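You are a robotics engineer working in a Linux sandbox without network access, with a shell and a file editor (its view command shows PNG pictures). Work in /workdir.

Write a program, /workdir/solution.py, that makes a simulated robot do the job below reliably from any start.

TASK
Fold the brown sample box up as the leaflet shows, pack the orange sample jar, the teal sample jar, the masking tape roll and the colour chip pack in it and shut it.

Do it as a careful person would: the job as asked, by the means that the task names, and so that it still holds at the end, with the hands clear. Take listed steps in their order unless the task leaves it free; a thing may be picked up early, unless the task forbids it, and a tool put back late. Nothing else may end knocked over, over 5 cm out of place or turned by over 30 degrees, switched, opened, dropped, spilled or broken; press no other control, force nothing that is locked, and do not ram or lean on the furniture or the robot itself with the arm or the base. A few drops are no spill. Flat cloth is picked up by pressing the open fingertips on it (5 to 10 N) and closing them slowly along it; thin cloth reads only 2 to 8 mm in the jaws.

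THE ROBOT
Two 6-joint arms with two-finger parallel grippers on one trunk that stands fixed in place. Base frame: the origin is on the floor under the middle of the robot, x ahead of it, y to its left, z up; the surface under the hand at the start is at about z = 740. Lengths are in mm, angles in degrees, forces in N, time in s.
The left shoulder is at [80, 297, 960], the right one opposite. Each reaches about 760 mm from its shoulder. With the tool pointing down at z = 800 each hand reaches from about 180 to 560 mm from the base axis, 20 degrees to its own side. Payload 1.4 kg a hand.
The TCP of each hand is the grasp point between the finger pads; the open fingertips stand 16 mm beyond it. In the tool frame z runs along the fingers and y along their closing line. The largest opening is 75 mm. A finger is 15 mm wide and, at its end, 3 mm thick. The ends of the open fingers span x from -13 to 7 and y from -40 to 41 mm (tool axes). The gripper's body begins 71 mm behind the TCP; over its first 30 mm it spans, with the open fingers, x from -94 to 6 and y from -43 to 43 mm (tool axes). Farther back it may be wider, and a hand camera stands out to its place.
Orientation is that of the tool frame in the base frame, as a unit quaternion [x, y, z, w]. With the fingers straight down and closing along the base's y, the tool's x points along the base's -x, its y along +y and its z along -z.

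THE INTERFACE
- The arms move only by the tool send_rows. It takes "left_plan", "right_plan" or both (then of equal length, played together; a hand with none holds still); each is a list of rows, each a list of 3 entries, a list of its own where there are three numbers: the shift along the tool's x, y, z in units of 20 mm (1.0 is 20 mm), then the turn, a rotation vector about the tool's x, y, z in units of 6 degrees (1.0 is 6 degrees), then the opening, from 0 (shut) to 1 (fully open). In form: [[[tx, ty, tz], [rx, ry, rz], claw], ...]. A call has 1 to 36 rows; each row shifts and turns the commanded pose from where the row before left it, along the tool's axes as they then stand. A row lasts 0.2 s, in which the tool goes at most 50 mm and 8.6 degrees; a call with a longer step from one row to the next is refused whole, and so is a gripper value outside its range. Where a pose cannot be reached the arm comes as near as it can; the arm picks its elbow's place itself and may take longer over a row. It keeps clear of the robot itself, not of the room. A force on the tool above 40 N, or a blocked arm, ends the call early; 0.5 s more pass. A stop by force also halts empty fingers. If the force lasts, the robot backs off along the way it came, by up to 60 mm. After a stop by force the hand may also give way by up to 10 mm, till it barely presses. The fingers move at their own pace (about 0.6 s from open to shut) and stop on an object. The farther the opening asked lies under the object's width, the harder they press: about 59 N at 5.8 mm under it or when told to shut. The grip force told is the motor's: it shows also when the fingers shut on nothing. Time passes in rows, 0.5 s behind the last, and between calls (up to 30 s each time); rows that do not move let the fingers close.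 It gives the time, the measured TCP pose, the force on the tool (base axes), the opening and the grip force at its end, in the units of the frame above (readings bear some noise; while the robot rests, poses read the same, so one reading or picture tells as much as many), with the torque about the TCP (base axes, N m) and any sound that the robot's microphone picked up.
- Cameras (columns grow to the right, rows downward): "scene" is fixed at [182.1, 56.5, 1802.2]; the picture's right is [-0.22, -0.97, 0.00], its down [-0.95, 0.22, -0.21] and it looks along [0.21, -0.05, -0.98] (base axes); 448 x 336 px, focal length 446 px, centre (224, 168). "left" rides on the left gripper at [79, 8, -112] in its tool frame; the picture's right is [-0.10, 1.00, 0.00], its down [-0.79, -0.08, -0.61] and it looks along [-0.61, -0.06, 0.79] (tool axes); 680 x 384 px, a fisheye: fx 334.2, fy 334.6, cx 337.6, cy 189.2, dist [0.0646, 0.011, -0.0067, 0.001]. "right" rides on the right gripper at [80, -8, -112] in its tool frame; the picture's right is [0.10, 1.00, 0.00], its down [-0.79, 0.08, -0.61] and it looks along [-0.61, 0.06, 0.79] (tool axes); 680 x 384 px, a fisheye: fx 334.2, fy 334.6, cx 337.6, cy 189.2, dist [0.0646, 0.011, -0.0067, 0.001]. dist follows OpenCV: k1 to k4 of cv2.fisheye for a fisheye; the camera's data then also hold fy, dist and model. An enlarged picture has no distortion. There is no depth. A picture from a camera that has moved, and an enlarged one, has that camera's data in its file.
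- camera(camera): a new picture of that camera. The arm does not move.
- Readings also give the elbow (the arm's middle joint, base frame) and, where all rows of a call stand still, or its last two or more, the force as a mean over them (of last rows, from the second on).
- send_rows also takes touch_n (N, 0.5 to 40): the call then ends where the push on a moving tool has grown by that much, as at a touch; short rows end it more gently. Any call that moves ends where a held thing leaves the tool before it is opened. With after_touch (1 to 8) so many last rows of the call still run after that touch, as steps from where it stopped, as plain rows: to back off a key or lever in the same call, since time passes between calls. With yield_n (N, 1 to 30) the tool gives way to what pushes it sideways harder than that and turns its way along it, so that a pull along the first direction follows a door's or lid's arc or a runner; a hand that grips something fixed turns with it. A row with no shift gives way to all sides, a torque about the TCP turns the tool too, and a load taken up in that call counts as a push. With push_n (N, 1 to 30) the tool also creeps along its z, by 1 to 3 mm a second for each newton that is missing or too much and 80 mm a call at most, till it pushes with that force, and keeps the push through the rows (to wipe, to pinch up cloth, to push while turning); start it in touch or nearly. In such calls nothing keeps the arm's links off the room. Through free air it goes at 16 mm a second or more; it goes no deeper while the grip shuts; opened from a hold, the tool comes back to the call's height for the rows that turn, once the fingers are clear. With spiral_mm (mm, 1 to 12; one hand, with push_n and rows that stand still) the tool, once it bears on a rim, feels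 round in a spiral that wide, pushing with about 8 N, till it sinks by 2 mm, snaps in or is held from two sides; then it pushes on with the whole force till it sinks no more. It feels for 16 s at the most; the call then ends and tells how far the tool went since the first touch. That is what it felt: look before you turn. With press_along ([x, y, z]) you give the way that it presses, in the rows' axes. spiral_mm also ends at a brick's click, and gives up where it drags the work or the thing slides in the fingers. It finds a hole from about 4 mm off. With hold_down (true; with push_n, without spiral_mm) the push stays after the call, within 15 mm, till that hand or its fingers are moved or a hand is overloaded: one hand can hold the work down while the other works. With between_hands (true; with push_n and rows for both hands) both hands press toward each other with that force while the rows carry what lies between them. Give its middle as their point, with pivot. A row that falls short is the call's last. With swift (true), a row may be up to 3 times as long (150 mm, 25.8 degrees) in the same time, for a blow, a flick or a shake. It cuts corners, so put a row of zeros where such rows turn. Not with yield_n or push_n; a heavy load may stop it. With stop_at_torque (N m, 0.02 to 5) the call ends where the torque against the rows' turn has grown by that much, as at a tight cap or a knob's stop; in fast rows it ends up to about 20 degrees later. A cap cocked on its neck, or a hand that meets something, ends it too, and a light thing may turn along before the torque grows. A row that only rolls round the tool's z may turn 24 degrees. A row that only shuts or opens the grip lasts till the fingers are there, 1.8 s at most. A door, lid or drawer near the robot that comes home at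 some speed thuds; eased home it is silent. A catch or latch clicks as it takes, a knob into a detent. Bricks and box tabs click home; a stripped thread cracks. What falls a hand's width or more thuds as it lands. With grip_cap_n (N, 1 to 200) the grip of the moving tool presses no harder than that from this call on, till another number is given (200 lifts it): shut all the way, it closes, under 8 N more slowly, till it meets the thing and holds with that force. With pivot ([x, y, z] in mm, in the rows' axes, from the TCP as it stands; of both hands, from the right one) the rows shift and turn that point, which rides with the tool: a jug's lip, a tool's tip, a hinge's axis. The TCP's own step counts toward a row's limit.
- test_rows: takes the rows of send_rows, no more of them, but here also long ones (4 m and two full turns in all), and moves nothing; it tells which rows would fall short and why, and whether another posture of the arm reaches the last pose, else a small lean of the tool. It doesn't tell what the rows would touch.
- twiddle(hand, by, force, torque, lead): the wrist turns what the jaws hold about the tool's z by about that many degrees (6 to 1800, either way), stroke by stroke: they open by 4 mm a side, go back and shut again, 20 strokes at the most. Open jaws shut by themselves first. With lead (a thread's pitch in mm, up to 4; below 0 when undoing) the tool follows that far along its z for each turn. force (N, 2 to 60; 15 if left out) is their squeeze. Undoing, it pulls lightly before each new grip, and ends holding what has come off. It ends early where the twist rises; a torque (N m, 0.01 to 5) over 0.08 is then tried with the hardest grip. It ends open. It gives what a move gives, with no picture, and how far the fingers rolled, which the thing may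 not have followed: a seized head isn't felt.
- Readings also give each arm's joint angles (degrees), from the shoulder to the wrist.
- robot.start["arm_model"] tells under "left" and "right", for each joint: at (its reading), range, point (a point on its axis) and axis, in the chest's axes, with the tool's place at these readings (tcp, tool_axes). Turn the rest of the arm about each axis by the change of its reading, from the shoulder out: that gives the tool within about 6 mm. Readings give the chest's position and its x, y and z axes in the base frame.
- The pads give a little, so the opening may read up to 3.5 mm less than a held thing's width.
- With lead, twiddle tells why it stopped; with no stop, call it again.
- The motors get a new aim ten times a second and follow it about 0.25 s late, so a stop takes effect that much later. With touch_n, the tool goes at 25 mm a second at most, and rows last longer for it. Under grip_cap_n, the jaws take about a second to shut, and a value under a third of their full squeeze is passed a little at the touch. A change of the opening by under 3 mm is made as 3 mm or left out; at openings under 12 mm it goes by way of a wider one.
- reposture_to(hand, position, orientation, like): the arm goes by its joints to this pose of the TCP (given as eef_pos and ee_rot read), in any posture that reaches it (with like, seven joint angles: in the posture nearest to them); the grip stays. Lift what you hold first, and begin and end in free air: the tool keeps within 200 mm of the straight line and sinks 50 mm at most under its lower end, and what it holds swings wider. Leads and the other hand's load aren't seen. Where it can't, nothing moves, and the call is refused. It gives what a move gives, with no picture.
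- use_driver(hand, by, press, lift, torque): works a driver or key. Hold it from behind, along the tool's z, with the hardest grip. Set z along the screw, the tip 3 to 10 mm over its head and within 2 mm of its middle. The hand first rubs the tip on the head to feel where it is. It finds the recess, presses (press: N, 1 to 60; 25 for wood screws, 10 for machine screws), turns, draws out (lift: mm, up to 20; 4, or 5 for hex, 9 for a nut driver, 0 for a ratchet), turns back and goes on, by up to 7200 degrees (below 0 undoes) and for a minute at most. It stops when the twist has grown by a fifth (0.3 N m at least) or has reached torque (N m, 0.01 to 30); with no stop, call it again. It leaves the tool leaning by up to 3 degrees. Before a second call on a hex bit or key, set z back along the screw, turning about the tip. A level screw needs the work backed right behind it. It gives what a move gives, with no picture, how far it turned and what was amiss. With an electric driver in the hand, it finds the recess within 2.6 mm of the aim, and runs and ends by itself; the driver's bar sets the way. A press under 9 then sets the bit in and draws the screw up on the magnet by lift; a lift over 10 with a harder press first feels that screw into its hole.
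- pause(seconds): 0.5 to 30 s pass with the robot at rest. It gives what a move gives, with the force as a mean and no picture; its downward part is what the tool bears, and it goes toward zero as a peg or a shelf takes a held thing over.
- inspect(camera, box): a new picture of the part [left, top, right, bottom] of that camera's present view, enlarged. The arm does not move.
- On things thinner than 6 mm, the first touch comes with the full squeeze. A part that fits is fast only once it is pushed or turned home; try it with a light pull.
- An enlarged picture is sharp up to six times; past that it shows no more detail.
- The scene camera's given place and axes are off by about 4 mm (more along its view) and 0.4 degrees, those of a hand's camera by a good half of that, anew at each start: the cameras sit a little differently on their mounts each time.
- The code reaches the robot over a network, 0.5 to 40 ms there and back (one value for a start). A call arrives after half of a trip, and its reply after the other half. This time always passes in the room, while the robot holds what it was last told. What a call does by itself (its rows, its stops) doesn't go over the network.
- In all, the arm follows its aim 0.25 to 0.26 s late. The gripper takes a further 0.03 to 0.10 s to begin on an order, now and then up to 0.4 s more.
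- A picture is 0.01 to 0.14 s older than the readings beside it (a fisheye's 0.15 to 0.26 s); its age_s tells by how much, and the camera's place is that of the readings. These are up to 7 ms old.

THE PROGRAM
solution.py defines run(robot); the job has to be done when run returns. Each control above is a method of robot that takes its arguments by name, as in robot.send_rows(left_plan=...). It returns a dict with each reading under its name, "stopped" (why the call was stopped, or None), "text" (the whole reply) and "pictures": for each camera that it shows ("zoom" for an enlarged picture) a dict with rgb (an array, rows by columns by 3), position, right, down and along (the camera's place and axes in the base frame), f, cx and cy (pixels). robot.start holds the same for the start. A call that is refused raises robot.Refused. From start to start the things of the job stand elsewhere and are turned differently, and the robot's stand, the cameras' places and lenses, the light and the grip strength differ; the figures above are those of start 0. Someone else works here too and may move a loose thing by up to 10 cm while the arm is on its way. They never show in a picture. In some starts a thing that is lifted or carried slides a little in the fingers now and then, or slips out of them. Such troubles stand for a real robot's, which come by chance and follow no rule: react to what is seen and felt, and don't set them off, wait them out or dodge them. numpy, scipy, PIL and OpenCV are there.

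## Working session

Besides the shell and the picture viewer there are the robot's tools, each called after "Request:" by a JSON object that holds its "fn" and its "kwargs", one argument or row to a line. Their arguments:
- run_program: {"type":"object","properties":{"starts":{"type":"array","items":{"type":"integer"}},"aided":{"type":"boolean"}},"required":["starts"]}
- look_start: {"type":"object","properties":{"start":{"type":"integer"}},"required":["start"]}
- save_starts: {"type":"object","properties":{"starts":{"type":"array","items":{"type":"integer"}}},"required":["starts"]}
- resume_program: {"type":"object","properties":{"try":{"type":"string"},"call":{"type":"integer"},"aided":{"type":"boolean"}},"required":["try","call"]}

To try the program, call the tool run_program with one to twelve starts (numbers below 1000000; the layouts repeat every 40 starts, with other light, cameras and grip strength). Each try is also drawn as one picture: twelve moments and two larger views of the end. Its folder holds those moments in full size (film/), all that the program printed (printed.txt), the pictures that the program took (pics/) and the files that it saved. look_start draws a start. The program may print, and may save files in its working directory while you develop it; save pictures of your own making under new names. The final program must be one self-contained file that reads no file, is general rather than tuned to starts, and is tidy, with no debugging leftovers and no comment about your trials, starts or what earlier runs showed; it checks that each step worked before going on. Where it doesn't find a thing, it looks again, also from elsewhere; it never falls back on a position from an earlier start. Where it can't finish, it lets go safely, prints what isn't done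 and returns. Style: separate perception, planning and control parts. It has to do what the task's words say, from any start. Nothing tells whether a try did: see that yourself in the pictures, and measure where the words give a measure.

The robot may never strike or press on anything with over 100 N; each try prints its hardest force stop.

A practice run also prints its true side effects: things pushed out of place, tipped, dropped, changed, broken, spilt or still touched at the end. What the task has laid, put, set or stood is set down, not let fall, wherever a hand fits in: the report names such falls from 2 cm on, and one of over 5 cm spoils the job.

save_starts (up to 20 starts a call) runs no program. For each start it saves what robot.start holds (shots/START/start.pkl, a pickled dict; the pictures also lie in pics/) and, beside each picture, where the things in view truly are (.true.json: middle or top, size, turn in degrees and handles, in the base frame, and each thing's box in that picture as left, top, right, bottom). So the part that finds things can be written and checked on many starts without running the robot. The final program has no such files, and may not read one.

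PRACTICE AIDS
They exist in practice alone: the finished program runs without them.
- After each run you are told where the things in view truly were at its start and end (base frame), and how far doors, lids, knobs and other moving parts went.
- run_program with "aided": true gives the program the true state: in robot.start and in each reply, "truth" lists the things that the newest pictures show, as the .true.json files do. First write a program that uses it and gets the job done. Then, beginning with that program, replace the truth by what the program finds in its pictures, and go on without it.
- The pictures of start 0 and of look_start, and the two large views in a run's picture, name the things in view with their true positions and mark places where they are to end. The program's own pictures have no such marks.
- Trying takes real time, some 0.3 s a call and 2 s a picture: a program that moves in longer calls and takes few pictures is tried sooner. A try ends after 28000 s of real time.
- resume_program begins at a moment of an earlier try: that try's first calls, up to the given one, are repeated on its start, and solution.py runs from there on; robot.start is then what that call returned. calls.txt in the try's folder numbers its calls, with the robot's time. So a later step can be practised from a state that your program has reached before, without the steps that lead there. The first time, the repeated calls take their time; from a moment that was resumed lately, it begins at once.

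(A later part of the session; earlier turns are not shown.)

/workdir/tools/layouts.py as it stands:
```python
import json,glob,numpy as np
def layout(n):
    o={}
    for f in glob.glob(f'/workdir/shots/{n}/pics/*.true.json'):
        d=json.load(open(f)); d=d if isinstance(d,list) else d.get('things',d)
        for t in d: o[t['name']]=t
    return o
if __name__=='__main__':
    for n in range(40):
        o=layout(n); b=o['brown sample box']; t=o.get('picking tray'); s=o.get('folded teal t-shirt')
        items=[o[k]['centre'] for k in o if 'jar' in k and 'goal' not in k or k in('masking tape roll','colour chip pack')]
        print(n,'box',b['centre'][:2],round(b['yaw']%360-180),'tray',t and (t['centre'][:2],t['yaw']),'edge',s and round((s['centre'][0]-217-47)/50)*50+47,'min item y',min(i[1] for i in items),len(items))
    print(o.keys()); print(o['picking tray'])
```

```bash
cd /workdir; cat fin/e_planning.py
```

```text
# ---------------------------------------------------------------- planning: the hand's way through the room

PARK = {'left': pose([270, 450, 1000], rot(Y, -15) @ DOWN), 'right': pose([250, -520, 1020], rot(Y, -15) @ DOWN)}


def outward(hand, point):
    """Level direction from an arm's shoulder to a point."""
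    return unit([point[0] - 60, point[1] - 300 * SIDE[hand], 0])


def leant(hand, T, lean):
    """The pose with its fingers pointing farther away from the shoulder, their tips kept."""
    tip = apply(T, [0, 0, TIP])
    return about(tip, np.cross(outward(hand, tip), Z), lean) @ T


def eased(hand, T):
    """The pose, leant as far as reaching it takes."""
    return next((leant(hand, T, lean) for lean in range(0, 50, 2) if solve_arm(hand, leant(hand, T, lean))[1] > 2), T)


def route(arm, box, T, jaws):
    """A move through free air to a pose, high enough to pass the box."""
    hand, A = arm.hand, arm.goal.T
    for clear in (90, 140, 190, 240, 290):
        up, over = (eased(hand, pose([*P[:2, 3], max(P[2, 3], TABLE + TIP + clear)], P[:3, :3])) for P in (A, T))
        first, last = joints(hand, up), joints(hand, over)
        across = []
        for s in np.linspace(0, 1, int(abs(last - first).max() / 8) + 3)[1:]:
            across.append(chain(hand, (1 - s) * first + s * last))
            across[-1][2, 3] = max(across[-1][2, 3], (1 - s) * up[2, 3] + s * over[2, 3])
        if box.clearance(np.array([hand_points(P, OPEN) for P in across])) > 12:
            break
    steps = [Step(up, dwell=int(up[2, 3] > A[2, 3] + 5))] + [Step(P, jaws) for P in across]
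    steps[-1].dwell = 1
    return Move(*steps, Step(eased(hand, T), dwell=1), stride=35, turn=8)


class Plan:
    """Moves of one hand that begin in free air, and some kept for later.

    `touches` are the panels that it is meant to meet, `outcome` the angles at which it should leave creases.
    """

    def __init__(self, hand, box, moves, touches=(), cost=0.0, outcome=(), things=(), later=()):
        self.hand, self.moves, self.later, self.cost = hand, moves, later, cost
        self.steps = [step for move in (*moves, *later) for step in move.steps]
        self.poses = np.array([step.T for step in self.steps])
        self.box, self.touches, self.outcome, self.things = box, touches, dict(outcome), things

    def swept(self):
        """Points on the hand all along the moves."""
        points, width = [], OPEN
        for move in self.moves:
            for step in move.steps:
                width = width if step.jaws is None else step.jaws
                points.append(hand_points(step.T, width))
            width = width if move.jaws is None else move.jaws
        return np.concatenate(points)

    def shortfall(self):
        """How much nearer than is safe the hand comes to other panels and things."""
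        return max(0, 3 - self.box.clearance(self.swept, self.touches), *(3 - thing.clearance(self.swept) for thing in self.things))

    def footprint(self):
        """Points round the part of the table that the hand comes down to."""
        low = np.r_[self.swept[self.swept[:, 2] < TABLE + 15], [self.box.at(0, 0)]]
        return low[np.unique([np.argmax(low @ [cos(way), sin(way), 0]) for way in range(0, 360, 45)])]

    def shift(self, D):
        self.box = self.box.changed(D @ self.box.B)
        for step in self.steps:
            step.T = D @ step.T

    def room(self, offset, shifts=np.eye(4)):
        """Room that the arm has along the plan, also if the box stood shifted. Where it presses, it aims well beyond."""
        aims = self.poses.copy()
        for aim, step, q in zip(aims, self.steps, joints(self.hand, self.poses)):
            if np.linalg.norm(step.wrench[:3]) > 6:
                aim[:] = step.T @ inv(chain(self.hand, q)) @ chain(self.hand, q - offset + 1.15 * give(self.hand, q, step.wrench))
        shifts = shifts[..., None, :, :]
        return np.minimum(room(self.hand, shifts @ self.poses, offset), (body_clearance(shifts @ aims) - 8) / 2).min(-1)

    def rating(self, offset, shifts=np.eye(4)):
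        free = self.room(offset, shifts)
        return np.where(free > 0, np.minimum(free, 12), 3 * free - 20) - self.cost - 2 * self.shortfall


def look_pose(arm, box, target, turn, heights):
    """A pose in which a hand's camera sees a point between the fingers, or None if there is none with that turn."""
    hand, mount, (yaw, pitch, roll) = arm.hand, arm.calibration.mount, turn
    for height, lean in itertools.product(heights, (0, 12, 24, 36, -12)):
        R = rot(Z, bearing(*outward(hand, target)[:2])) @ rot(Y, -lean) @ rot(Z, yaw) @ DOWN @ rot(X, roll) @ rot(Y, pitch)
        ray, eye = R @ [-sin(27), 0, cos(27)], R @ (mount[:3, 3] - TIP * Z)
        T = tip_pose(target - eye + ray * (TABLE + height + eye[2] - target[2]) / min(ray[2], -0.3), R)
        if arm.room(T) > 6 and (T @ mount)[0, 3] > PLATFORM and box.clearance(hand_points(T, OPEN)) > 25:
            return T
    return None


def plan_looks(arm, box, other, loose=(), turns=None, heights=(100, 160, 220)):
    """Poses from which a hand's camera measures the box well, best first."""
    hand, view, prior = arm.hand, copy.copy(arm.view), foreknowledge(loose, ADRIFT if turns else LEVEL)
    poses = box.poses()
    middle = lambda name: apply(poses[name], [*np.mean(PANELS[name][3], 0), 0])
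    targets = [middle(name) for name in ('base', 'back', loose[0] if loose else 'front')]
    weights = np.array([1, 1, 1, 3, 3, 3] + [0.5 * (name in loose) for name in HINGES])
    found = []
    for target, turn in itertools.product(targets, turns or itertools.product((-90, -45, 0, 45, 90), (-20, 0, 22), (0,))):
        T = look_pose(arm, box, target, turn, heights)
        if T is None or gap(T, other.goal.T)[0] < 260:
            continue
        view.T = T @ arm.calibration.mount
        J = Marks(view, box, every=3).jacobian()
        doubt = np.sqrt(weights @ np.diag(np.linalg.inv(2 * J.T @ J + prior)))
        found.append((doubt + 0.001 * abs(joints(hand, T) - joints(hand, arm.goal.T)).max(), T))
    return [T for _, T in sorted(found, key=lambda entry: entry[0])]


def rate_places(box, table, tasks, arms, shifts):
    """How well the arms could do all of some tasks, each a list of plans, if the box were shifted in given ways."""
    rating = np.full(len(shifts), 12.0)
    for plans in tasks:
        low = moved(plans[0].footprint(), shifts)
        pressed = moved(np.array([box.at(0, 0)] + [step.presses for step in plans[0].steps if step.presses is not None]), shifts)
        trespass = np.max([table.edge + 20 - pressed[..., 0].min(1), 12 - abs(low[..., 0].min(1) - table.edge),
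                           table.trespass(low)], 0).clip(0)
        rating = np.minimum(rating, np.max([plan.rating(arms[plan.hand].calibration.offset, shifts) for plan in plans], 0) - trespass / 2)
    return rating


def choose_place(box, table, now, soon, arms, turnable):
    """A better place for the box if the tasks to be done now call for one, with an eye to those that come soon."""
    def trespass(shifts):
        corners = box.corners()
        low = corners[corners[:, 2] < TABLE + 45]
        return np.max([table.edge + 3 - moved(corners[:4], shifts)[..., 0].min(1), table.right + 10 - moved(corners, shifts)[..., 1].min(1),
                       table.trespass(moved(np.r_[low, (low + np.roll(low, 1, 0)) / 2], shifts))], 0).clip(0)

    now, stay = [list(plans) for plans in now], np.eye(4)[None]
    present = (rate_places(box, table, now, arms, stay) - trespass(stay) / 2)[0]
    if present > 7:
        return None
    turns = np.arange(-30, 31, 5) if turnable else box.place[2:]
    places = np.array(list(itertools.product(np.arange(300, 540, 10), np.arange(-340, -40, 10), turns)))
    shifts = np.array([box_pose(*place) for place in places]) @ inv(box.B)
    outside = trespass(shifts)
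    places, shifts, outside = (column[outside < outside.min() + 10] for column in (places, shifts, outside))
    rating = rate_places(box, table, now, arms, shifts) - outside / 2
    outlook = rate_places(box, table, [list(plans) for plans in soon], arms, shifts).clip(-30, 9)
    change = abs(places - box.place)
    best = np.argmax(rating + 0.3 * outlook - change @ [0.01, 0.01, 0.03])
    return box_pose(*places[best]) if rating[best] > present + 3 and np.any(change[best] > [5, 5, 2]) else None


def plan_drag(box, B, hand='right'):
    """Both fingertips press on the blank and slide it over the table; that cannot turn it."""
    shift, press = B[:3, 3] - box.B[:3, 3], 14
    slide = 0.62 * press * shift / (np.linalg.norm(shift) + 3)
    spots = ((0, 0), (-25, -25), (-25, 25)) if hand == 'right' else ((0, -10), (0, 40), (0, 110), (0, 165))
    for spot, yaw, lean in itertools.product(spots, (0, 90, 180, -90), (0, 20)):
        point = box.at(*spot, CARD / 2)
        R = box.B[:3, :3] @ rot(Z, yaw) @ DOWN
        R = max((R @ rot(Y, way * lean) for way in (1, -1)), key=lambda R: R[:, 2] @ outward(hand, point))
        first, last = tip_pose(point, R), tip_pose(point + shift, R)
        pushed = lambda T, force, dwell=0: Step(T, None, force - press * Z, apply(T, TIP * Z), dwell=dwell)
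        yield Plan(hand, box, [
            Move(Step(pose(65 * Z) @ first, 60)),
            Move(pose(4 * Z) @ first, settle=2),
            Move(pushed(first, 0), lead=0),
            Move(pushed(first, slide), pushed(last, slide, 2), stride=12),
            Move(pushed(last, 0), last, pose(65 * Z) @ last)], list(PANELS), cost=lean / 5 + max(spot[1] - 25, 0) / 30)


def plan_lift_cloth(box, spot):
    """Pinches up a cloth that lies on the blank. The later moves lay it down again, a little farther from the blank."""
    for yaw, lean in itertools.product((0, 25, -25), (0, 12, 24, 32, 40)):
        T = leant('right', tip_pose(spot, rot(Z, yaw + bearing(*outward('right', spot)[:2])) @ DOWN), lean)
        above = lambda height, aside=0: pose(height * Z + aside * box.B[:3, 0]) @ T
        yield Plan('right', box, [
            Move(Step(above(80), 50)), Move(above(6), stride=15, settle=2),
            Move(Step(T, None, -6 * Z, spot), lead=0, jaws=0, grip=GENTLE), Move(T, above(70), stride=12)],
            list(PANELS), lean / 6 + abs(yaw) / 25,
            later=[Move(above(50, 35), above(15, 35), stride=12, jaws=50), Move(above(90, 35), stride=15)])


def grasp_pose(box, name, point, camera, lean=0):
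    """Hand that comes down the face of a standing panel to take it between the pads."""
    P = box.poses()[name]
    normal = P[:3, 2]
    return tip_pose(apply(P, [*point, 0]), axes(-Z + normal * normal[2], camera * np.cross(Z, normal)) @ rot(Y, lean))


def plan_carry(box, B):
    """Takes a standing side between the pads and slides and turns the box by it."""
    for (side, su), v, camera, lean in itertools.product((('near', -1), ('far', 1)), (0, -30), (1, -1), (0, 15, -15)):
        if box.angles[side] > 60:
            T = grasp_pose(box, side, (su * 124, v), camera, lean)
            way = [blend(box.B, B, s) @ inv(box.B) @ T for s in (0.25, 0.5, 0.75, 1)]
            yield Plan('right', box, [
                Move(Step(T @ pose(-45 * Z), 36)), Move(T, settle=2, jaws=0),
                Move(*way, stride=12, turn=3, settle=2, jaws=36), Move(way[-1] @ pose(-45 * Z))],
                branch(side), abs(lean) / 5 + abs(v) / 30)


# ---------------------------------------------------------------- planning: folds

class Section:
    """Finger poses in a cut across a level crease: a runs inward from it, roll leans the hand inward."""

    def __init__(self, box, name, along, camera, pitch=0):
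        self.c, self.k = box.crease(name, along)
        self.n = np.cross(self.k, Z)
        _, point, axis, outline = PANELS[name]
        self.length = ((np.array(outline) - point) @ np.cross(Z, axis)[:2]).max()
        self.R = rot(self.n, pitch) @ axes(-Z, camera * self.k)
        self.inner = np.sign(self.R[:, 1] @ self.n)

    def spot(self, a, z=0.0):
        return self.c + a * self.n + (CARD / 2 + z) * Z

    def hand(self, tip, roll, width):
        """The pose with the inner fingertip at a point; for the outer one, give a negative width."""
        return tip_pose(tip, rot(self.k, roll) @ self.R, self.inner * width / 2)

    def stand(self, a, roll, width, z=0.0):
        return self.hand(self.spot(a, z), roll, width)

    def on_panel(self, angle, radius, off=0.0):
        return self.c + rot(self.k, angle) @ (off * Z - radius * self.n)

    def edge(self, angle):
        return self.length * cos(angle), self.length * sin(angle)


def sections(box, name):
    """The cuts at which the right hand may take a panel, each with its cost."""
    along = -238 if 'wing' in name else 0 if name in ('near', 'far') else -15
    for camera, pitch in itertools.product((1, -1), (0, 10, -10)):
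        yield Section(box, name, along, camera, pitch), abs(pitch) / 2


def pinch(cut, angle, roll, press, push, moment):
    """One fingertip sits in the crease, the other takes the panel's edge, and the hand rolls inward."""
    lean, flat = -2.8, angle < 8
    reach, height = cut.edge(angle)
    wide, width = min(OPEN, reach + 15), cut.edge(angle - lean)[0] - 4.5
    at = cut.spot(-10 if angle < 4 else 3)
    jaws = lambda r: width - 3.2 * flat * (int(r > 5) + int(r > 22))
    return width, [
        Move(Step(cut.stand(9, lean, wide, height + 22), wide)),
        Move(cut.stand(9, lean, wide, 3), stride=12, settle=1.5),
        Move(Step(cut.stand(9, lean, wide), None, -19 * Z, at, dwell=1), lead=0, gauged=True),
        Move(Step(cut.stand(-1, lean, width + 2), None, -19 * Z + 0.6 * push * cut.n, at), lead=0, jaws=width, jerky=True),
        Move(*(Step(cut.stand(-2.5, r, width + 2), jaws(r), -press * Z + push * cut.n, cut.spot(-2.5), cut.k * moment * min(1, r / 23))
               for r in np.linspace(0, roll, 7)[1:]), turn=4, lead=0.7)]


PINCHES = ((24, 6.5), (26, 7), (21, 7), (24, 4))


def plan_crease(box, name, forces=PINCHES[0]):
    """Gives a flat panel its first bend, with given forces downward and inward."""
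    for (cut, cost), roll in itertools.product(sections(box, name), (41, 35)):
        width, moves = pinch(cut, box.angles[name], roll, *forces, 350)
        moves[-1].wait = 4
        moves.append(Move(Step(cut.stand(-2.5, 0.7 * roll, width + 16), width + 16, -5 * Z, cut.spot(-2.5), dwell=2),
                          cut.stand(5.5, 0.5 * roll, width + 24, 12), Step(cut.stand(7, 0, OPEN, 50), OPEN), turn=4))
        yield Plan('right', box, moves, branch(name) + lineage(name)[1:2], cost + (41 - roll), {name: rest_angle(roll + 2)})


def sprung_back(box, name, held):
    """The angles after a panel was held over; far over, a side's ears are bent back by the blank."""
    return {name: rest_angle(held) - 2, **{ear: min(box.angles[ear], 135 - held) for ear in branch(name) if ear in EARS}}


def plan_stand(box, name, held):
    """Closes a pinch on a bent panel into a clamp, and holds it over toward an angle."""
< truncated lines 283-324 >
...ut.n, pin, cut.k * 4 * r)
                   for r in np.linspace(3, rolled(OPEN), 4)[1:]), turn=4, lead=0.7),
            Move(*(Step(cut.stand(a, rolled(w), w - 2), w, -press * Z + 9 * cut.n, pin, cut.k * 150)
                   for w in np.linspace(OPEN, last, int((OPEN - last) / 3.5) + 1)[1:]))]
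        for r, w in (touch(angle) for angle in np.linspace(135, held, 3)[1:]):
            moves.append(Move(Step(cut.stand(a, r, w), w - 3, -(press + 4) * Z + 9 * cut.n, cut.spot(radius + 5), dwell=2), turn=2))
        moves[-1].wait = 10
        moves.append(Move(*(Step(cut.stand(a, r, w), w, -press * Z, pin) for r, w in ((roll, last + 4), (30, 52), (25, 62), (18, OPEN))),
                          Step(cut.stand(a, 5, OPEN), OPEN, -10 * Z, pin), cut.stand(a, 3, OPEN, 5), cut.stand(a, 3, OPEN, 70)))
        yield Plan('right', box, moves, branch(name) + lineage(name)[1:2], cost + (41 - roll) / 2, sprung_back(box, name, held))


def plan_ear(box, name, held):
    """Clamps an ear from above and twists it round its crease, then sets its side upright again."""
    side, start, press = PANELS[name][0], box.angles[name], 7
    su, sv = np.sign(np.mean(PANELS[name][3], 0))
    c, k = box.crease(name)
    middle = box.at(su * 85, sv * 30)
    for camera, lean, ahead in itertools.product((1, -1), (0, 12, -12), (0, 10, 20)):
        T = grasp_pose(box, name, (su * 124, sv * 120), camera, lean)
        if T[:3, 0] @ (T[:3, 3] - c) > 0:
            T = grasp_pose(box, name, (su * 124, sv * 130), camera, lean)
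        turned = lambda angle, tilt=min(box.angles[side], 87): box.carried(name, T, **{name: angle, side: tilt})
        first, rest = start + ahead, rest_angle(held)
        yield Plan('right', box, [
            Move(Step(turned(first, box.angles[side]) @ pose([0, 0, -40]), 36 + ahead)),
            Move(turned(first, box.angles[side]), settle=1, jaws=0),
            Move(*(Step(turned(a), 0, -press * Z, middle, k * 90 * (a > first)) for a in np.linspace(first, held, 18)),
                 turn=8, wait=10),
            Move(*(Step(turned(a), 0, -press * Z * (a > rest + 5), middle) for a in np.linspace(held, rest, 6)[1:]), turn=8),
            Move(Step(turned(rest, 95), 0, -5 * Z, dwell=2), jaws=36),
            Move(turned(rest, 92) @ pose([0, 0, -45]))], [name, side], abs(lean) / 4 + ahead / 8, {name: rest - 2})


def plan_pin(box):
    """The shut right hand presses the base to the table."""
    spot = box.at(-20, -58, CARD / 2)
    for lean in (0, 12):
        R = box.B[:3, :3] @ rot(X, 10) @ rot(Y, -lean) @ DOWN
        yield Plan('right', box, [
            Move(Step(tip_pose(spot + 65 * Z, R), 0)),
            Move(tip_pose(spot + 3 * Z, R), settle=1.5),
            Move(Step(tip_pose(spot, R), 0, -25 * Z, spot), lead=0)], ['base'], lean / 4)


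def plan_raise_front(box, least=76):
    """The left hand's lower finger slips under the tongue and swings it up about the front crease, in to a least radius."""
    for pitch in (10, 0, 20):
        cut = Section(box, 'front', 0, -1, pitch)

        def under(a, z, inward=0, up=0):
            return Step(cut.hand(cut.spot(a, z), -45, -54), 54, inward * cut.n + up * Z, cut.spot(a, z))

        def arc(angle, force=4.5):
            radius = np.interp(angle, (5, 35), (96, least))
            return under(-radius * cos(angle), radius * sin(angle), force * sin(angle) + cos(angle), force * cos(angle))

        yield Plan('left', box, [
            Move(under(-122, 40)),
            Move(under(-122, 3), settle=1.5),
            Move(under(-97, 3, 1), stride=10),
            Move(*map(arc, (8, 16, 25, 35, 45, 55, 65, 75, 85, 95, 103)), stride=12, wait=8),
            Move(arc(85, 0), arc(70, 0), arc(55, 0), under(-95, 85), under(-115, 95), stride=15)],
            branch('front'), abs(pitch - 10) / 5, {'front': 50})


DOUBLED = {'front': 90, 'inner': 180, 'near': 90, 'far': 90, **dict.fromkeys(EARS[:2], 90)}


def astride(box, pitch, a, z, roll, width, inward=0, down=0):
    """A step of the left hand over the near end of the front wall, given by its inner fingertip."""
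    cut = Section(box, 'front', 53 * sin(pitch) / cos(pitch) - 80, -1, pitch)
    return Step(cut.hand(cut.spot(a, z), roll, width), width, inward * cut.n - down * Z, cut.spot(a, z))


def plan_roll_over(box):
    """The outer finger stands the front wall up while the inner one rolls its top and the inner wall over the ears.

    The hand ends on the base with the doubled wall between its pads. Its later moves loosen and renew that hold.
    """
    for pitch in (33, 28):
        at = functools.partial(astride, box, pitch)
        loosen, *holds = (Move(at(3.4 + width / 2, 8, 0, width, 0, 4), lead=0, wait=1) for width in (13.5, 9.2, 8.2, 10.2))
        yield Plan('left', box, [
            Move(at(-90, 120, -45, 56)), Move(at(-75, 68, -45, 56), settle=2),
            Move(at(-45, 68, -45, 56, 1), at(-5, 72, -45, 56, 2), at(35, 72, -45, 56, 3), stride=10),
            Move(at(34, 53, -30, 42, 3, 2), at(27, 40, -15, 30, 2, 2), at(20, 28, 0, 22, 1, 1), stride=8, turn=4),
            Move(at(11.5, 22, 0, 13, 0, 3), lead=0), Move(at(8, 22, 0, 9.2, 0, 5), lead=0, wait=1),
            Move(at(15, 22, 0, 18, 0, 8), lead=0), Move(at(15, 20, 0, 18, 0, 12), lead=0),
            loosen, holds[0]], branch('front') + ['base', 'near', *EARS[:2]], (33 - pitch) / 2, DOUBLED, later=[loosen, *holds])


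def plan_lock(box):
    """The shut right hand comes round the left one onto the far end of the doubled wall.

    Its later moves press ever harder, and the last one takes it back the way it came.
    """
    ridge = box.at(76, 83, 56)
    for roll, pitch in itertools.product((6, 14, 22), (0, 8, 14)):
        R = box.B[:3, :3] @ rot(X, roll) @ rot(Y, -pitch) @ rot(Z, -90) @ DOWN
        T, aside = tip_pose(ridge, R), tip_pose(box.at(85, -45, 100), R)
        ease, *presses = (Move(Step(T, 0, -force * Z, ridge), lead=0) for force in (10, 32, 35, 37))
        yield Plan('right', box, [Move(Step(aside, 0)), Move(pose(35 * Z) @ T), Move(pose(4 * Z) @ T, settle=1), ease],
                   branch('front') + ['far', *EARS[:2]], abs(roll - 14) / 8 + pitch / 4, later=[ease, *presses, Move(T, pose(35 * Z) @ T, aside)])


# ---------------------------------------------------------------- planning: the lid

AJAR = 27
SHUT = {'back': 88, 'lid': 93, 'flap': 86}
LID_SWINGS = [{'back': back, 'lid': lid, 'flap': 60} for back, lid in ((45, 10), (50, 30), (50, 50), (65, 55), (75, 65), (85, 75))]


def plan_hold(box):
    """The left hand clamps the front wall and keeps the box on the table."""
    for along, pitch in ((-52, 33), (-58, 27), (-40, 38)):
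        cut = Section(box, 'front', along, -1, pitch)
        T = cut.hand(cut.spot(3.4, 25), 0, 0)
        yield Plan('left', box, [Move(Step(T @ pose(-45 * Z), 40)), Move(T, settle=1.5, jaws=0),
                                 Move(Step(T, 0, -8 * Z), lead=0)], branch('front') + list(EARS[:2]), abs(pitch - 33) / 3)


def plan_lift_lid(box):
    """Takes the tuck flap between the pads and swings the back wall up by it, pulling so that the lid stays straight."""
    hinge = box.crease('back')[0]
    for camera, lean, top in itertools.product((1, -1), (0, 10, -10, 20, -20), (72, 66)):
        T = grasp_pose(box, 'flap', (-10, -326), camera, lean)

        def swung(angle, pull=3.5):
            P = box.carried('flap', T, back=angle, lid=box.angles['lid'] * (1 - angle / top / 2))
            return Step(P, None, pull * unit(P[:3, 3] - hinge))

        rest = rest_angle(top) - 5
        yield Plan('right', box, [
            Move(Step(T @ pose(-40 * Z), 36)), Move(T, settle=1.5, jaws=0),
            Move(*map(swung, np.linspace(box.angles['back'], top, 12)[1:]), wait=10),
            Move(*map(swung, np.linspace(top, rest, 5)[1:], (3, 2, 1, 0)), jaws=36), Move(swung(rest, 0).T @ pose(-40 * Z))],
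            branch('back'), abs(lean) / 10 + (72 - top) / 3, {'back': rest})


def plan_push_lid(box):
    """The shut right hand pushes the lid from behind, ever nearer to its crease, till the back wall stands against the ears."""
    def behind(total, force=0, radius=None, off=0):
        P = box.changed(back=min(total, 90), lid=max(total - 90, 0)).poses()['lid']
        tip = apply(P, [0, -139.3 - (radius or np.interp(total, (50, 80), (135, 100))), -3.5 - off])
        tilt = np.interp(total, (70, 90, 110), (55, 50, 40))
        return Step(tip_pose(tip, box.B[:3, :3] @ rot(X, tilt) @ rot(Y, -pitch) @ DOWN), 0, force * P[:3, 2], tip)

    start = box.angles['back'] + box.angles['lid']
    for pitch in (20, 10, 30):
        yield Plan('right', box, [
            Move(behind(start - 3, 0, 215, 12)),
            Move(behind(start - 3, 0, 175, 4), behind(start), stride=15),
            Move(*(behind(total, 2.5) for total in np.linspace(start, 104, 7)[1:]), stride=15, wait=10),
            Move(*map(behind, (90, 70, 50)), behind(44, 0, 215, 12), stride=15)],
            branch('back'), abs(pitch - 20) / 5, {'back': 40})


def plan_backstop(box):
    """The left hand's lower fingertip stands on the table and its upper one keeps the box from sliding."""
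    for pitch in (20, 10, 30):
        cut = Section(box, 'front', 0, -1, pitch)
        foot = cut.spot(-50, -CARD)
        T = cut.hand(foot, -45, -60)
        yield Plan('left', box, [
            Move(Step(pose(40 * Z - 25 * cut.n) @ T, 60)), Move(pose(3 * Z) @ T, stride=12, settle=1.5),
            Move(Step(T, 60, -14 * Z, foot), lead=0)], branch('front'), abs(pitch - 20) / 5)


def corner(box, pitch, opening, push=1.0, back=0):
    """The open right hand astride the lid's crease: its upper tip on the lid, its lower one behind the back wall."""
    P, v = box.changed(back=90, lid=90 - opening).poses()['lid'], box.B[:3, 1]
    upper = apply(P, [0, -139.3 - 62, -CARD / 2])
    across = upper - box.at(0, -88.5, 40)
    R = (box.B[:3, :3] @ rot(X, min(bearing(across @ v, across[2]), 58))
         @ rot(Y, -pitch - np.interp(opening, (20, 70), (0, 10))) @ DOWN)
    return Step(tip_pose(upper - back * v, R, np.sign(R[:, 1] @ v) * (OPEN / 2 + 1)), OPEN, 6.1 * push * P[:3, 2], upper)


def plan_lower_lid(box):
    """Folds the lid down till the tuck flap hangs over the front wall.

    Its later moves dip the flap into the box, press the lid home and leave it, or else open it again.
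    """
    behind = -86.6 - apply(inv(box.B) @ box.poses()['lid'], [[0, -139.3, 0], [0, -235, 0]])[:, 1].min()
    away = pose(30 * Z - 15 * box.B[:3, 1])
    for pitch in (10, 20, 0):
        at = functools.partial(corner, box, pitch)
        low = at(90, 0, behind + 8)
        yield Plan('right', box, [
            Move(Step(low.T @ pose(-80 * Z), OPEN)), Move(low, stride=15),
            Move(*map(at, (90, 75, 60, 47, 36)), at(AJAR, 0.6), stride=10, settle=2)],
            branch('back') + ['near', 'far', *EARS], abs(pitch - 10) / 5, later=[
                Move(at(18), at(10, 1.3), stride=5), Move(at(5, 1.3), at(0, 1.5), stride=5, wait=10),
                Move(at(0, 0), away @ at(0).T, away @ away @ away @ at(0).T, stride=6),
                Move(*(at(opening, 0.5) for opening in (36, 47, 60, 75)), at(90, 0), at(90, 0, 60), stride=10)])


def plan_press_lid(box):
    """The shut right hand presses the lid home behind its tuck flap."""
    spot = apply(box.poses()['lid'], [0, -280, -CARD / 2])
    home = box.at(0, 54, 48)
    for yaw, lean in itertools.product((0, 90, -90), (0, 15)):
        R = leant('right', pose(spot, box.B[:3, :3] @ rot(Z, yaw) @ DOWN), lean)[:3, :3]
        T = tip_pose(home, R)
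        yield Plan('right', box, [Move(Step(tip_pose(spot + 60 * Z, R), 0)), Move(tip_pose(spot + 8 * Z, R)),
                                  Move(Step(T, 0, -7 * Z, home), stride=8, wait=5), Move(T, pose(70 * Z) @ T, stride=12)],
                   list(PANELS), lean / 5, SHUT)


def wedge(box, v, z, inward=0, down=0):
    """The shut left hand with its inner face upright before the tuck flap."""
    tip = box.at(0, v, z)
    return Step(Section(box, 'front', 0, -1, 20).hand(tip, -20, 0), 0, -inward * box.B[:3, 1] - down * Z, tip)


def plan_wedge(box):
    yield Plan('left', box, [Move(wedge(box, 125, 66)), Move(wedge(box, 76, 60, 4))], list(PANELS))


# ---------------------------------------------------------------- planning: packing

PITCHES = (0, 20, 26, 32, -10)
GENTLE = 12


def grip_cost(hand, pitch):
    return max(pitch / 15, -pitch / 7) + 2 * (hand == 'right')


def grip_pose(thing, pitch):
    """The hand round a thing, closing across its width."""
    R = rot(Y, -pitch) @ DOWN
    return thing.T @ pose(13 * Z - R @ [-3, 0, TIP - 8], R)


def plan_pick(box, hand, thing, pitch, others):
    for turn in range(0, 360, 20 if thing.round else 180):
        T = grip_pose(thing.placed(thing.T @ pose(R=rot(Z, turn))), pitch)
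        yield Plan(hand, box, [Move(Step(pose(60 * Z) @ T, thing.width + 22)), Move(T, stride=15, settle=1.5, jaws=0, grip=GENTLE),
                               Move(Step(pose(60 * Z) @ T, thing.width), stride=15)], ['base'], grip_cost(hand, pitch), things=others)


def set_down(thing, T):
    release = thing.width + 12
    return [Move(pose(75 * Z) @ T), Move(pose(3 * Z) @ T, stride=15, settle=1.5),
            Move(Step(T, None, -1.5 * Z), lead=0, jaws=release, grip=GENTLE), Move(Step(T, release), pose(75 * Z) @ T, stride=15)]


def plan_place(box, hand, thing, pitch, others):
    for turn in range(0, 360, 20):
        T = grip_pose(thing.placed(box.B @ pose([*thing.spot, CARD / 2], rot(Z, turn))), pitch)
        yield Plan(hand, box, set_down(thing, T), ['base'], grip_cost(hand, pitch), things=others)


# ---------------------------------------------------------------- planning: what the arms will have to reach

def forecast_walls(box):
    up = box.changed(near=89, far=89)
    if box.angles['far'] < 60:
        return [plan_crease(box, 'far'), plan_stand(box.changed(far=18), 'far', 148)]
    return [plan_overfold(up.changed(near=78), 'near', 148), plan_crease(up, 'inner'), *forecast_ears(up)]


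def forecast_ears(box):
    return [plan_raise_front(box), *(plan_ear(box, ear, 146) for ear in EARS if box.angles[ear] < 80)]


def forecast_front(box):
    return [plan_pin(box), plan_roll_over(box.changed(front=50)), plan_lock(box.changed(**DOUBLED))]


def forecast_wings(box):
    up = box.changed(**{'near wing': 88, 'far wing': 88})
    tasks = [plan_crease(up, 'flap'), plan_stand(up.changed(flap=18), 'flap', 100)]
    if box.angles['far wing'] < 80:
        tasks.append(plan_stand(box.changed(**{'far wing': 18}), 'far wing', 149))
    if box.angles['near wing'] < 80:
        tasks += [plan_crease(box, 'near wing'), plan_overfold(up.changed(**{'near wing': 78}), 'near wing', 149)]
    return tasks


def forecast_lid(box):
    return [plan_hold(box), plan_lift_lid(box), plan_push_lid(box.changed(back=35))]


def forecast_closing(box):
    return [plan_backstop(box), plan_lower_lid(box), plan_wedge(box)]
```

```bash
cd /workdir; ls runs/089_start50/pics | awk -F_ '$1>=860 && $1<=913' | grep png | head -30; grep -n "^86[3-9]\|^87[0-2]" runs/089_start50/calls.txt | cut -c1-400; cat tools/pics.py
```

```text
861_right.png
872_right.png
880_right.png
884_right.png
894_right.png
904_right.png
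908_left.png
863:863 1805.9 s pause
864:864 1805.9 s camera
865:865 1807.2 s send_rows
866:866 1808.9 s send_rows
867:867 1809.7 s send_rows
868:868 1810.6 s send_rows
869:869 1812.2 s send_rows
870:870 1813.0 s reposture_to
871:871 1819.8 s send_rows
872:872 1820.5 s reposture_to
exec(open('tools/f.py').read())
import sys
def sheet(run,start,ns,out,cols=3,sc=0.62,over=False):
    F={f['n']:f for f in fits(run,start)}; ims=[]
    for n in ns:
        k=min(F,key=lambda m:abs(m-n)); f=F[k]; im=np.ascontiguousarray(f['view'].rgb[...,::-1]).copy()
        if over and hasattr(f['fit'],'box'):
            for p in Marks(f['view'],f['fit'].box).pixel: cv2.circle(im,p.round().astype(int).tolist(),1,(0,0,255),-1)
        cv2.putText(im,str(k),(5,22),0,0.8,(0,255,255),2); ims.append(cv2.resize(im,None,fx=sc,fy=sc,interpolation=cv2.INTER_AREA))
    while len(ims)%cols: ims.append(ims[0]*0)
    cv2.imwrite(out,np.vstack([np.hstack(ims[i:i+cols]) for i in range(0,len(ims),cols)]))
if __name__=='__main__':
    sheet(sys.argv[1],int(sys.argv[2]),[int(x) for x in sys.argv[4:]],'tmp/s.png',over=sys.argv[3]=='1')
```

```bash
cd /workdir; cat tools/f.py; cat dev/hook.py; cat tools/cat.py; ls runs/089_start50 runs/089_start50/film
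```

```text
import pickle,sys,glob,json,time
for _f in sorted(glob.glob('/workdir/fin/*.py')): exec(open(_f).read())
np.set_printoptions(precision=1,suppress=True,linewidth=200)
_s=open('/workdir/tools/v.py').read(); exec(_s[_s.index('def load'):])
_s=open('/workdir/tools/layouts.py').read(); exec(_s[:_s.index('if __name__')])
_h=open('/workdir/dev/hook.py').read(); exec(_h[_h.index('def freeze'):_h.index('def checkpoint')])
def rdir(run,start): return glob.glob(f'/workdir/runs/{run}_*{start}')[0] if start is not None else glob.glob(f'/workdir/runs/{run}_*')[0]
def logs(run,start=None): return {r['n']:r for r in pickle.load(open(rdir(run,start)+'/log.pkl','rb'))}
def fits(run,start=None):
    out=[]; view=None
    for f in pickle.load(open(rdir(run,start)+'/fits.pkl','rb')):
        view=thaw(f['view'],None,{}) or view
        out.append(dict(f,view=view,args=thaw(f['args'],None,{}),fit=thaw(f['fit'],None,{})))
    return out
def ckjob(run,start=None,i=-1):
    f=sorted(glob.glob(rdir(run,start)+'/ck_*.pkl'),key=lambda f:float(f.split('ck_')[1].split('_')[0]))[i]
    return thaw(pickle.load(open(f,'rb'))[0],None,{})
def trace(run,start,a,b,name,hand='right',along=0):
    L=logs(run,start); box=[f for f in fits(run,start) if f['n']<=a][-1]['fit'].box; box=box.changed(box_pose(*box.place))
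    cut=Section(box,name,along,1)
    for n in range(a+1,b+1):
        r=L[n]; x=r['arms'][hand]; o=''
        if x['force'] is None: continue
        for T in (x['at'],x['goal']):
            inner=np.sign(T[:3,1]@cut.n); t=apply(T,[0,inner*x['width']/2,16])-cut.spot(0)
            o+=' a%6.1f z%6.1f k%5.1f roll%6.1f yaw%5.1f |'%(t@cut.n,t[2],t@cut.k,bearing(-T[2,2],-T[:3,2]@cut.n),np.degrees(np.arcsin(T[:3,1]@cut.k)))
        F=np.array(x['force']); g=re.search(hand+r'_finger_force: ([\d.]+)',r['text'])[1]
        print(n,r['control'][:5],o,'w%5.1f g%5s'%(x['width'],g),'F n%4.0f k%4.0f z%4.0f'%(F@cut.n,F@cut.k,F[2]),'STOP'*('stopped in' in r['text']))


# ======================= DEV HOOK (not part of the final program)
import pickle, glob, os, time, traceback
np.set_printoptions(precision=1, suppress=True, linewidth=220)
import builtins
def print(*a):
    line = ' '.join(str(x) for x in a)
    open('dev.txt', 'a').write(line + '\n')
    if LOUD or line.startswith(('FAILED', 'Traceback', 'NO CHECK', 'Stopped')): builtins.print(line)
LOUD = False
TRUTH = {}; CALLS = [0]; LOG = []; NOW = [0.0]; CUR = {}; FITS = []
_NAMES = {'right side': 'near', 'left side': 'far', 'front wall': 'front', 'wall top': 'top', 'inner wall': 'inner', 'back wall': 'back', 'lid': 'lid', 'tuck flap': 'flap'}
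def myname(n): return _NAMES.get(n) or n.replace('right', 'near').replace('left', 'far').replace('lid wing', 'wing').replace('lid ', '')
def short(n): return ''.join(w[0] for w in n.split()) if ' ' in n else n
def true_angles(fresh=False):
    a = {myname(n): t['now'] for n, t in TRUTH.items() if 'now' in t and (not fresh or t['call'] == CALLS[0])}
    if 'inner' in a: a['TOP'] = a.pop('top', 0); a['inner'] += a['TOP']
    return a
def peek(label=''):
    job = CUR['job']; r = job.rig.call('camera', camera='scene')
    print(CALLS[0], 'peek', label, ' '.join('%s %.0f' % (short(n), a) for n, a in true_angles().items() if abs(a) > 2.5 and 'back ear' not in n), np.array(Box(true_box()).place).round())
def true_box():
    b = TRUTH['brown sample box']; return box_pose(*b['centre'][:2], b['yaw'] - 180)
_call = Rig.call
def call(self, control, **a):
    CALLS[0] += 1
    r = _call(self, control, **a)
    NOW[0] = r.get('t', NOW[0])
    for t in r.get('truth', []):
        o = TRUTH.get(t['name'])
        if o and 'shirt' not in t['name'] and 'box' not in t['name'] and control == 'camera' and np.linalg.norm(np.subtract(o['centre'], t['centre'])) > 2.5: print('   **', CALLS[0], t['name'], o['centre'], t['centre'], t.get('tilt'))
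    for t in r.get('truth', []): TRUTH[t['name'].replace('brown sample box ', '')] = dict(t, call=CALLS[0])
    if control in ('send_rows', 'reposture_to', 'pause'):
        for line in r['text'].split('\n'):
            if not line.startswith(('t:', 'left_', 'right_', 'chest', 'left joints', 'right joints', 'stops so far', 'force')) and line.strip():
                print('   !!', CALLS[0], line[:170].replace('; the commanded pose is now the measured one', ''))
    LOG.append(dict(n=CALLS[0], control=control, t=NOW[0], text=r['text'], arms={h: dict(at=x.at, goal=x.goal.T, wrench=x.goal.wrench, width=x.width, aim=x.aim, read=x.read, force=r.get(h + '_ft_force')) for h, x in self.arms.items()}))
    return r
Rig.call = call
def freeze(o):
    if isinstance(o, dict): return {k: freeze(v) for k, v in o.items()}
    if isinstance(o, list): return [freeze(v) for v in o]
    if type(o).__name__ in globals() and hasattr(o, '__dict__') and not isinstance(o, type):
        return ('@', type(o).__name__, id(o), {k: freeze(v) for k, v in o.__dict__.items() if k != 'robot'})
    return o
def thaw(o, robot, seen):
    if isinstance(o, dict): return {k: thaw(v, robot, seen) for k, v in o.items()}
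    if isinstance(o, list): return [thaw(v, robot, seen) for v in o]
    if isinstance(o, tuple) and len(o) == 4 and isinstance(o[0], str) and o[0] == '@':
        if o[2] not in seen:
            c = globals()[o[1]]; x = seen[o[2]] = c.__new__(c); x.__dict__.update(thaw(o[3], robot, seen))
            if o[1] == 'Rig': x.robot = robot
        return seen[o[2]]
    return o
def checkpoint(job, index):
    print('== CK', CALLS[0], 't %.0f' % NOW[0], 'next', job.steps()[index][0].__name__ if index < len(job.steps()) else 'end', 'real %.0f' % (time.time() - T0))
    pickle.dump((freeze(job), TRUTH, CALLS[0], index), open('ck_%.1f_%d.pkl' % (NOW[0], CALLS[0]), 'wb'))
_look = Rig.look
def look(self, hand):
    v = _look(self, hand); CUR['view'] = v; CUR['n'] = CALLS[0]
    return v
Rig.look = look
def remember(kind, args, fit=None):
    v = CUR['view']
    FITS.append(dict(kind=kind, n=CUR['n'], view=freeze(v) if not FITS or FITS[-1]['n'] != CUR['n'] else None, args=freeze(list(args)), fit=freeze(fit), truth=(true_box(), true_angles()) if 'brown sample box' in TRUTH else None))
def errs(box):
    if 'brown sample box' not in TRUTH: return np.array(box.place)
    return np.array(box.place) - Box(true_box()).place
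_locate = Sight.locate
def locate(self, box, loose, ranges, earlier=(), held=False):
    fit = _locate(self, box, loose, ranges, earlier, held); tr = true_angles(); remember('locate', (box, list(loose), dict(ranges)), fit)
    print(CALLS[0], ' see' + '+' * len(earlier), '%.2f' % fit.share(), '' if fit.firm else 'WEAK', np.array(fit.box.place).round(), 'err', errs(fit.box).round(),
          ' '.join('%s %.0f/%.0f' % (short(n), fit.box.angles[n], tr.get(n, np.nan)) + '?' * int(fit.spread(n) > 3 or fit.share(n) < 0.5) for n in loose))
    return fit
Sight.locate = locate
_flat = Sight.locate_flat
def flat(self, box, wide):
    fit = _flat(self, box, wide); remember('flat', (box, wide), fit)
    E = inv(box.B) @ fit.box.B
    if fit.share() < 0.7 or VERBOSE: print(CALLS[0], ' flat' + 'W' * wide, '%.2f' % fit.share(), 'miss', E[:3, 3], rotvec(E[:3, :3]), 'sd', np.sqrt(np.diag(fit.covariance))[:6])
    return fit
Sight.locate_flat = flat
_refine = Sight.refine
def refine(self, box, loose=(), spread=LEVEL, **k):
    fit = _refine(self, box, loose, spread, **k)
    if spread is MEASURED:
        remember('align', (box,), fit); E = inv(box.B) @ fit.box.B
        CUR['align'] = 'al %.2f/%d %s' % (fit.share(), len(fit.found), np.r_[E[:3, 3], rotvec(E[:3, :3])[2]])
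        if fit.share() <= 0.55: print(CALLS[0], CUR['align'])
    return fit
Sight.refine = refine
_cal = Job.calibrate
def cal(self, hand, *a):
    r = _cal(self, hand, *a); c = self.arms[hand].calibration
    print(CALLS[0], 'cal', hand, len(c.samples), c.numbers, 'err', errs(self.box)); return r
Job.calibrate = cal
_act = Job.act
def act(self, planner, *a):
    n = CALLS[0]; r = _act(self, planner, *a); p = CUR['plan']
    print('%d-%d' % (n, CALLS[0]), planner.__name__[5:], *[np.array(Box(x).place).round() if isinstance(x, np.ndarray) and x.shape == (4, 4) else x for x in a if not hasattr(x, '__dict__') and not isinstance(x, list)], 'room %.0f cost %.0f' % (p.room(self.arms[p.hand].calibration.offset), p.cost + 2 * p.shortfall), CUR.get('align'), '' if r else 'STOPPED')
    return r
Job.act = act
_notice = Job.notice
_seek = seek_thing
def seek_thing(view, thing, box, middle, reach):
    m, T = _seek(view, thing, box, middle, reach); t = TRUTH.get(thing.name)
    remember('thing', (thing, box, middle, reach), (m, T))
    print(CALLS[0], ' thing', thing.name[:6], '%.2f' % m, T[:2, 3].round(), t and T[:2, 3] - t['centre'][:2], t and t.get('tilt'), 'uv', apply(inv(box.B), T[:3, 3])[:2].round())
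    return m, T
_carry_out = Job.carry_out
def carry_out(self, plan):
    r = _carry_out(self, plan)
    if plan.things or plan.later and len(plan.later) == 2: print(CALLS[0], ' did', plan.hand, 'rating %.0f' % self.rating(plan), 'tilt %.0f' % np.degrees(np.arccos(-plan.poses[0][2, 2])), 'w', self.arms[plan.hand].width)
    return r
Job.carry_out = carry_out
Box.flap_tip = lambda self: apply(inv(self.B) @ self.poses()['flap'], [0, PANELS['flap'][3][0][1], 0])
_watch = Job.watch_wedge
def watch(self):
    r = _watch(self); t = Box(true_box(), {k: x for k, x in true_angles().items() if k in HINGES}) if 'brown sample box' in TRUTH else self.box
    print('     flap', self.box.flap_tip()[1:], 'true', t.flap_tip()[1:], 'L', r, 'back %.0f' % t.angles['back'])
    return r
Job.watch_wedge = watch
_fail = Failure.__init__
def fail(self, text):
    _fail(self, text)
    if type(self) is not Stopped: print(CALLS[0], 'RAISED', text)
Failure.__init__ = fail
_stand = Job.stand
def stand(self, forecast, name, *a):
    n = CALLS[0]; _stand(self, forecast, name, *a)
    if CALLS[0] > n and 'index' in CUR: self.rig.call('pause', seconds=0.5); checkpoint(self, CUR['index'])
Job.stand = stand
_best = Job.best
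def best(self, plans):
    CUR['plan'] = _best(self, plans); return CUR['plan']
Job.best = best
_table = Table.__init__
def table(self, views):
    pickle.dump(freeze(views), open('table.pkl', 'wb'))
    _table(self, views); t = TRUTH.get('picking tray')
    print('table edge', self.edge, 'right', self.right, 'tray', self.tray.mean(0), np.linalg.norm(self.tray[1:3] - self.tray[:2], axis=1), t and t['centre'])
Table.__init__ = table
VERBOSE = PROFILE = False; STOP = None; T0 = time.time(); EXTRA = None
def run(robot):
    first = 0
    if robot.start['t'] > 1:
        files = [f for f in glob.glob('/workdir/runs/*/ck_%.1f_*.pkl' % robot.start['t'])]
        for f in sorted(files, key=os.path.getmtime)[::-1]:
            o, t, n, first = pickle.load(open(f, 'rb')); job = thaw(o, robot, {})
            if np.linalg.norm(job.arms['right'].read[:3, 3] - robot.start['right_eef_pos']) + np.linalg.norm(job.arms['left'].read[:3, 3] - robot.start['left_eef_pos']) < 3: break
        else: print('NO CHECKPOINT', robot.start['t'], files); return
        TRUTH.update(t); CALLS[0] = n
        for a in job.arms.values(): a.__dict__.setdefault('gain', 1.0)
        job.box.__dict__.setdefault('swings', ())
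        if not hasattr(job.arms['left'].calibration, 'browns'):
            d = pickle.load(open(os.path.dirname(f) + '/browns.pkl', 'rb')); first = min(first, 3); job.scene.brown = None
            for h, a in job.arms.items(): a.calibration.browns = [d[h]]; a.view.brown = None
    else:
        job = Job(robot)
        for t in robot.start.get('truth', []): TRUTH[t['name'].replace('brown sample box ', '')] = dict(t, call=0)
    CUR['job'] = job
    if PROFILE:
        import cProfile; prof = cProfile.Profile(time.process_time); prof.enable()
    try:
        if EXTRA: return EXTRA(job)
        for index, (step, name) in list(enumerate(job.steps()))[first:]:
            if step.__name__ == STOP: break
            CUR['index'] = index
            job.attempt(step); job.rig.call('pause', seconds=0.5); checkpoint(job, index + 1)
    except Failure as e: print('FAILED in', step.__name__ if not EXTRA else 'extra', e)
    except Exception: print(traceback.format_exc()[-1200:])
    finally:
        try:
            if not EXTRA and STOP is None: job.let_go()
        finally:
            if PROFILE: prof.disable(); prof.dump_stats('prof.out')
            print('cpu %.0f real %.0f' % (time.process_time(), time.time() - T0))
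            pickle.dump(LOG, open('log.pkl', 'wb')); pickle.dump(FITS, open('fits.pkl', 'wb'))
import sys,cv2,numpy as np
# usage: cat.py out cols scale files...
out=sys.argv[1]; cols=int(sys.argv[2]); sc=float(sys.argv[3]); ims=[cv2.imread(f) for f in sys.argv[4:]]
ims=[cv2.resize(i,None,fx=sc,fy=sc,interpolation=cv2.INTER_CUBIC if sc>1 else cv2.INTER_AREA) for i in ims]
H=max(i.shape[0] for i in ims);W=max(i.shape[1] for i in ims)
o=[]
for i,f in zip(ims,sys.argv[4:]):
    c=np.zeros((H,W,3),np.uint8); c[:i.shape[0],:i.shape[1]]=i; cv2.putText(c,f.split('/')[-1][:-4],(4,14),0,0.5,(0,255,255),1); o.append(c)
while len(o)%cols: o.append(o[0]*0)
cv2.imwrite(out,np.vstack([np.hstack(o[i:i+cols]) for i in range(0,len(o),cols)]))
runs/089_start50:
calls.txt
ck_1156.1_554.pkl
ck_1238.2_593.pkl
ck_1438.7_690.pkl
ck_1439.7_691.pkl
ck_1505.4_728.pkl
ck_1506.5_729.pkl
ck_155.9_77.pkl
ck_1614.7_775.pkl
ck_274.3_133.pkl
ck_687.6_320.pkl
ck_688.6_321.pkl
ck_719.9_339.pkl
ck_937.3_441.pkl
dev.txt
film
film.png
fits.pkl
log.pkl
pics
printed.txt
solution.py
table.pkl

runs/089_start50/film:
00_0s.png
01_109s.png
02_289s.png
03_801s.png
04_1236s.png
05_1848s.png
06_2209s.png
07_2418s.png
08_2658s.png
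09_2927s.png
10_3135s.png
11_3331s.png
```

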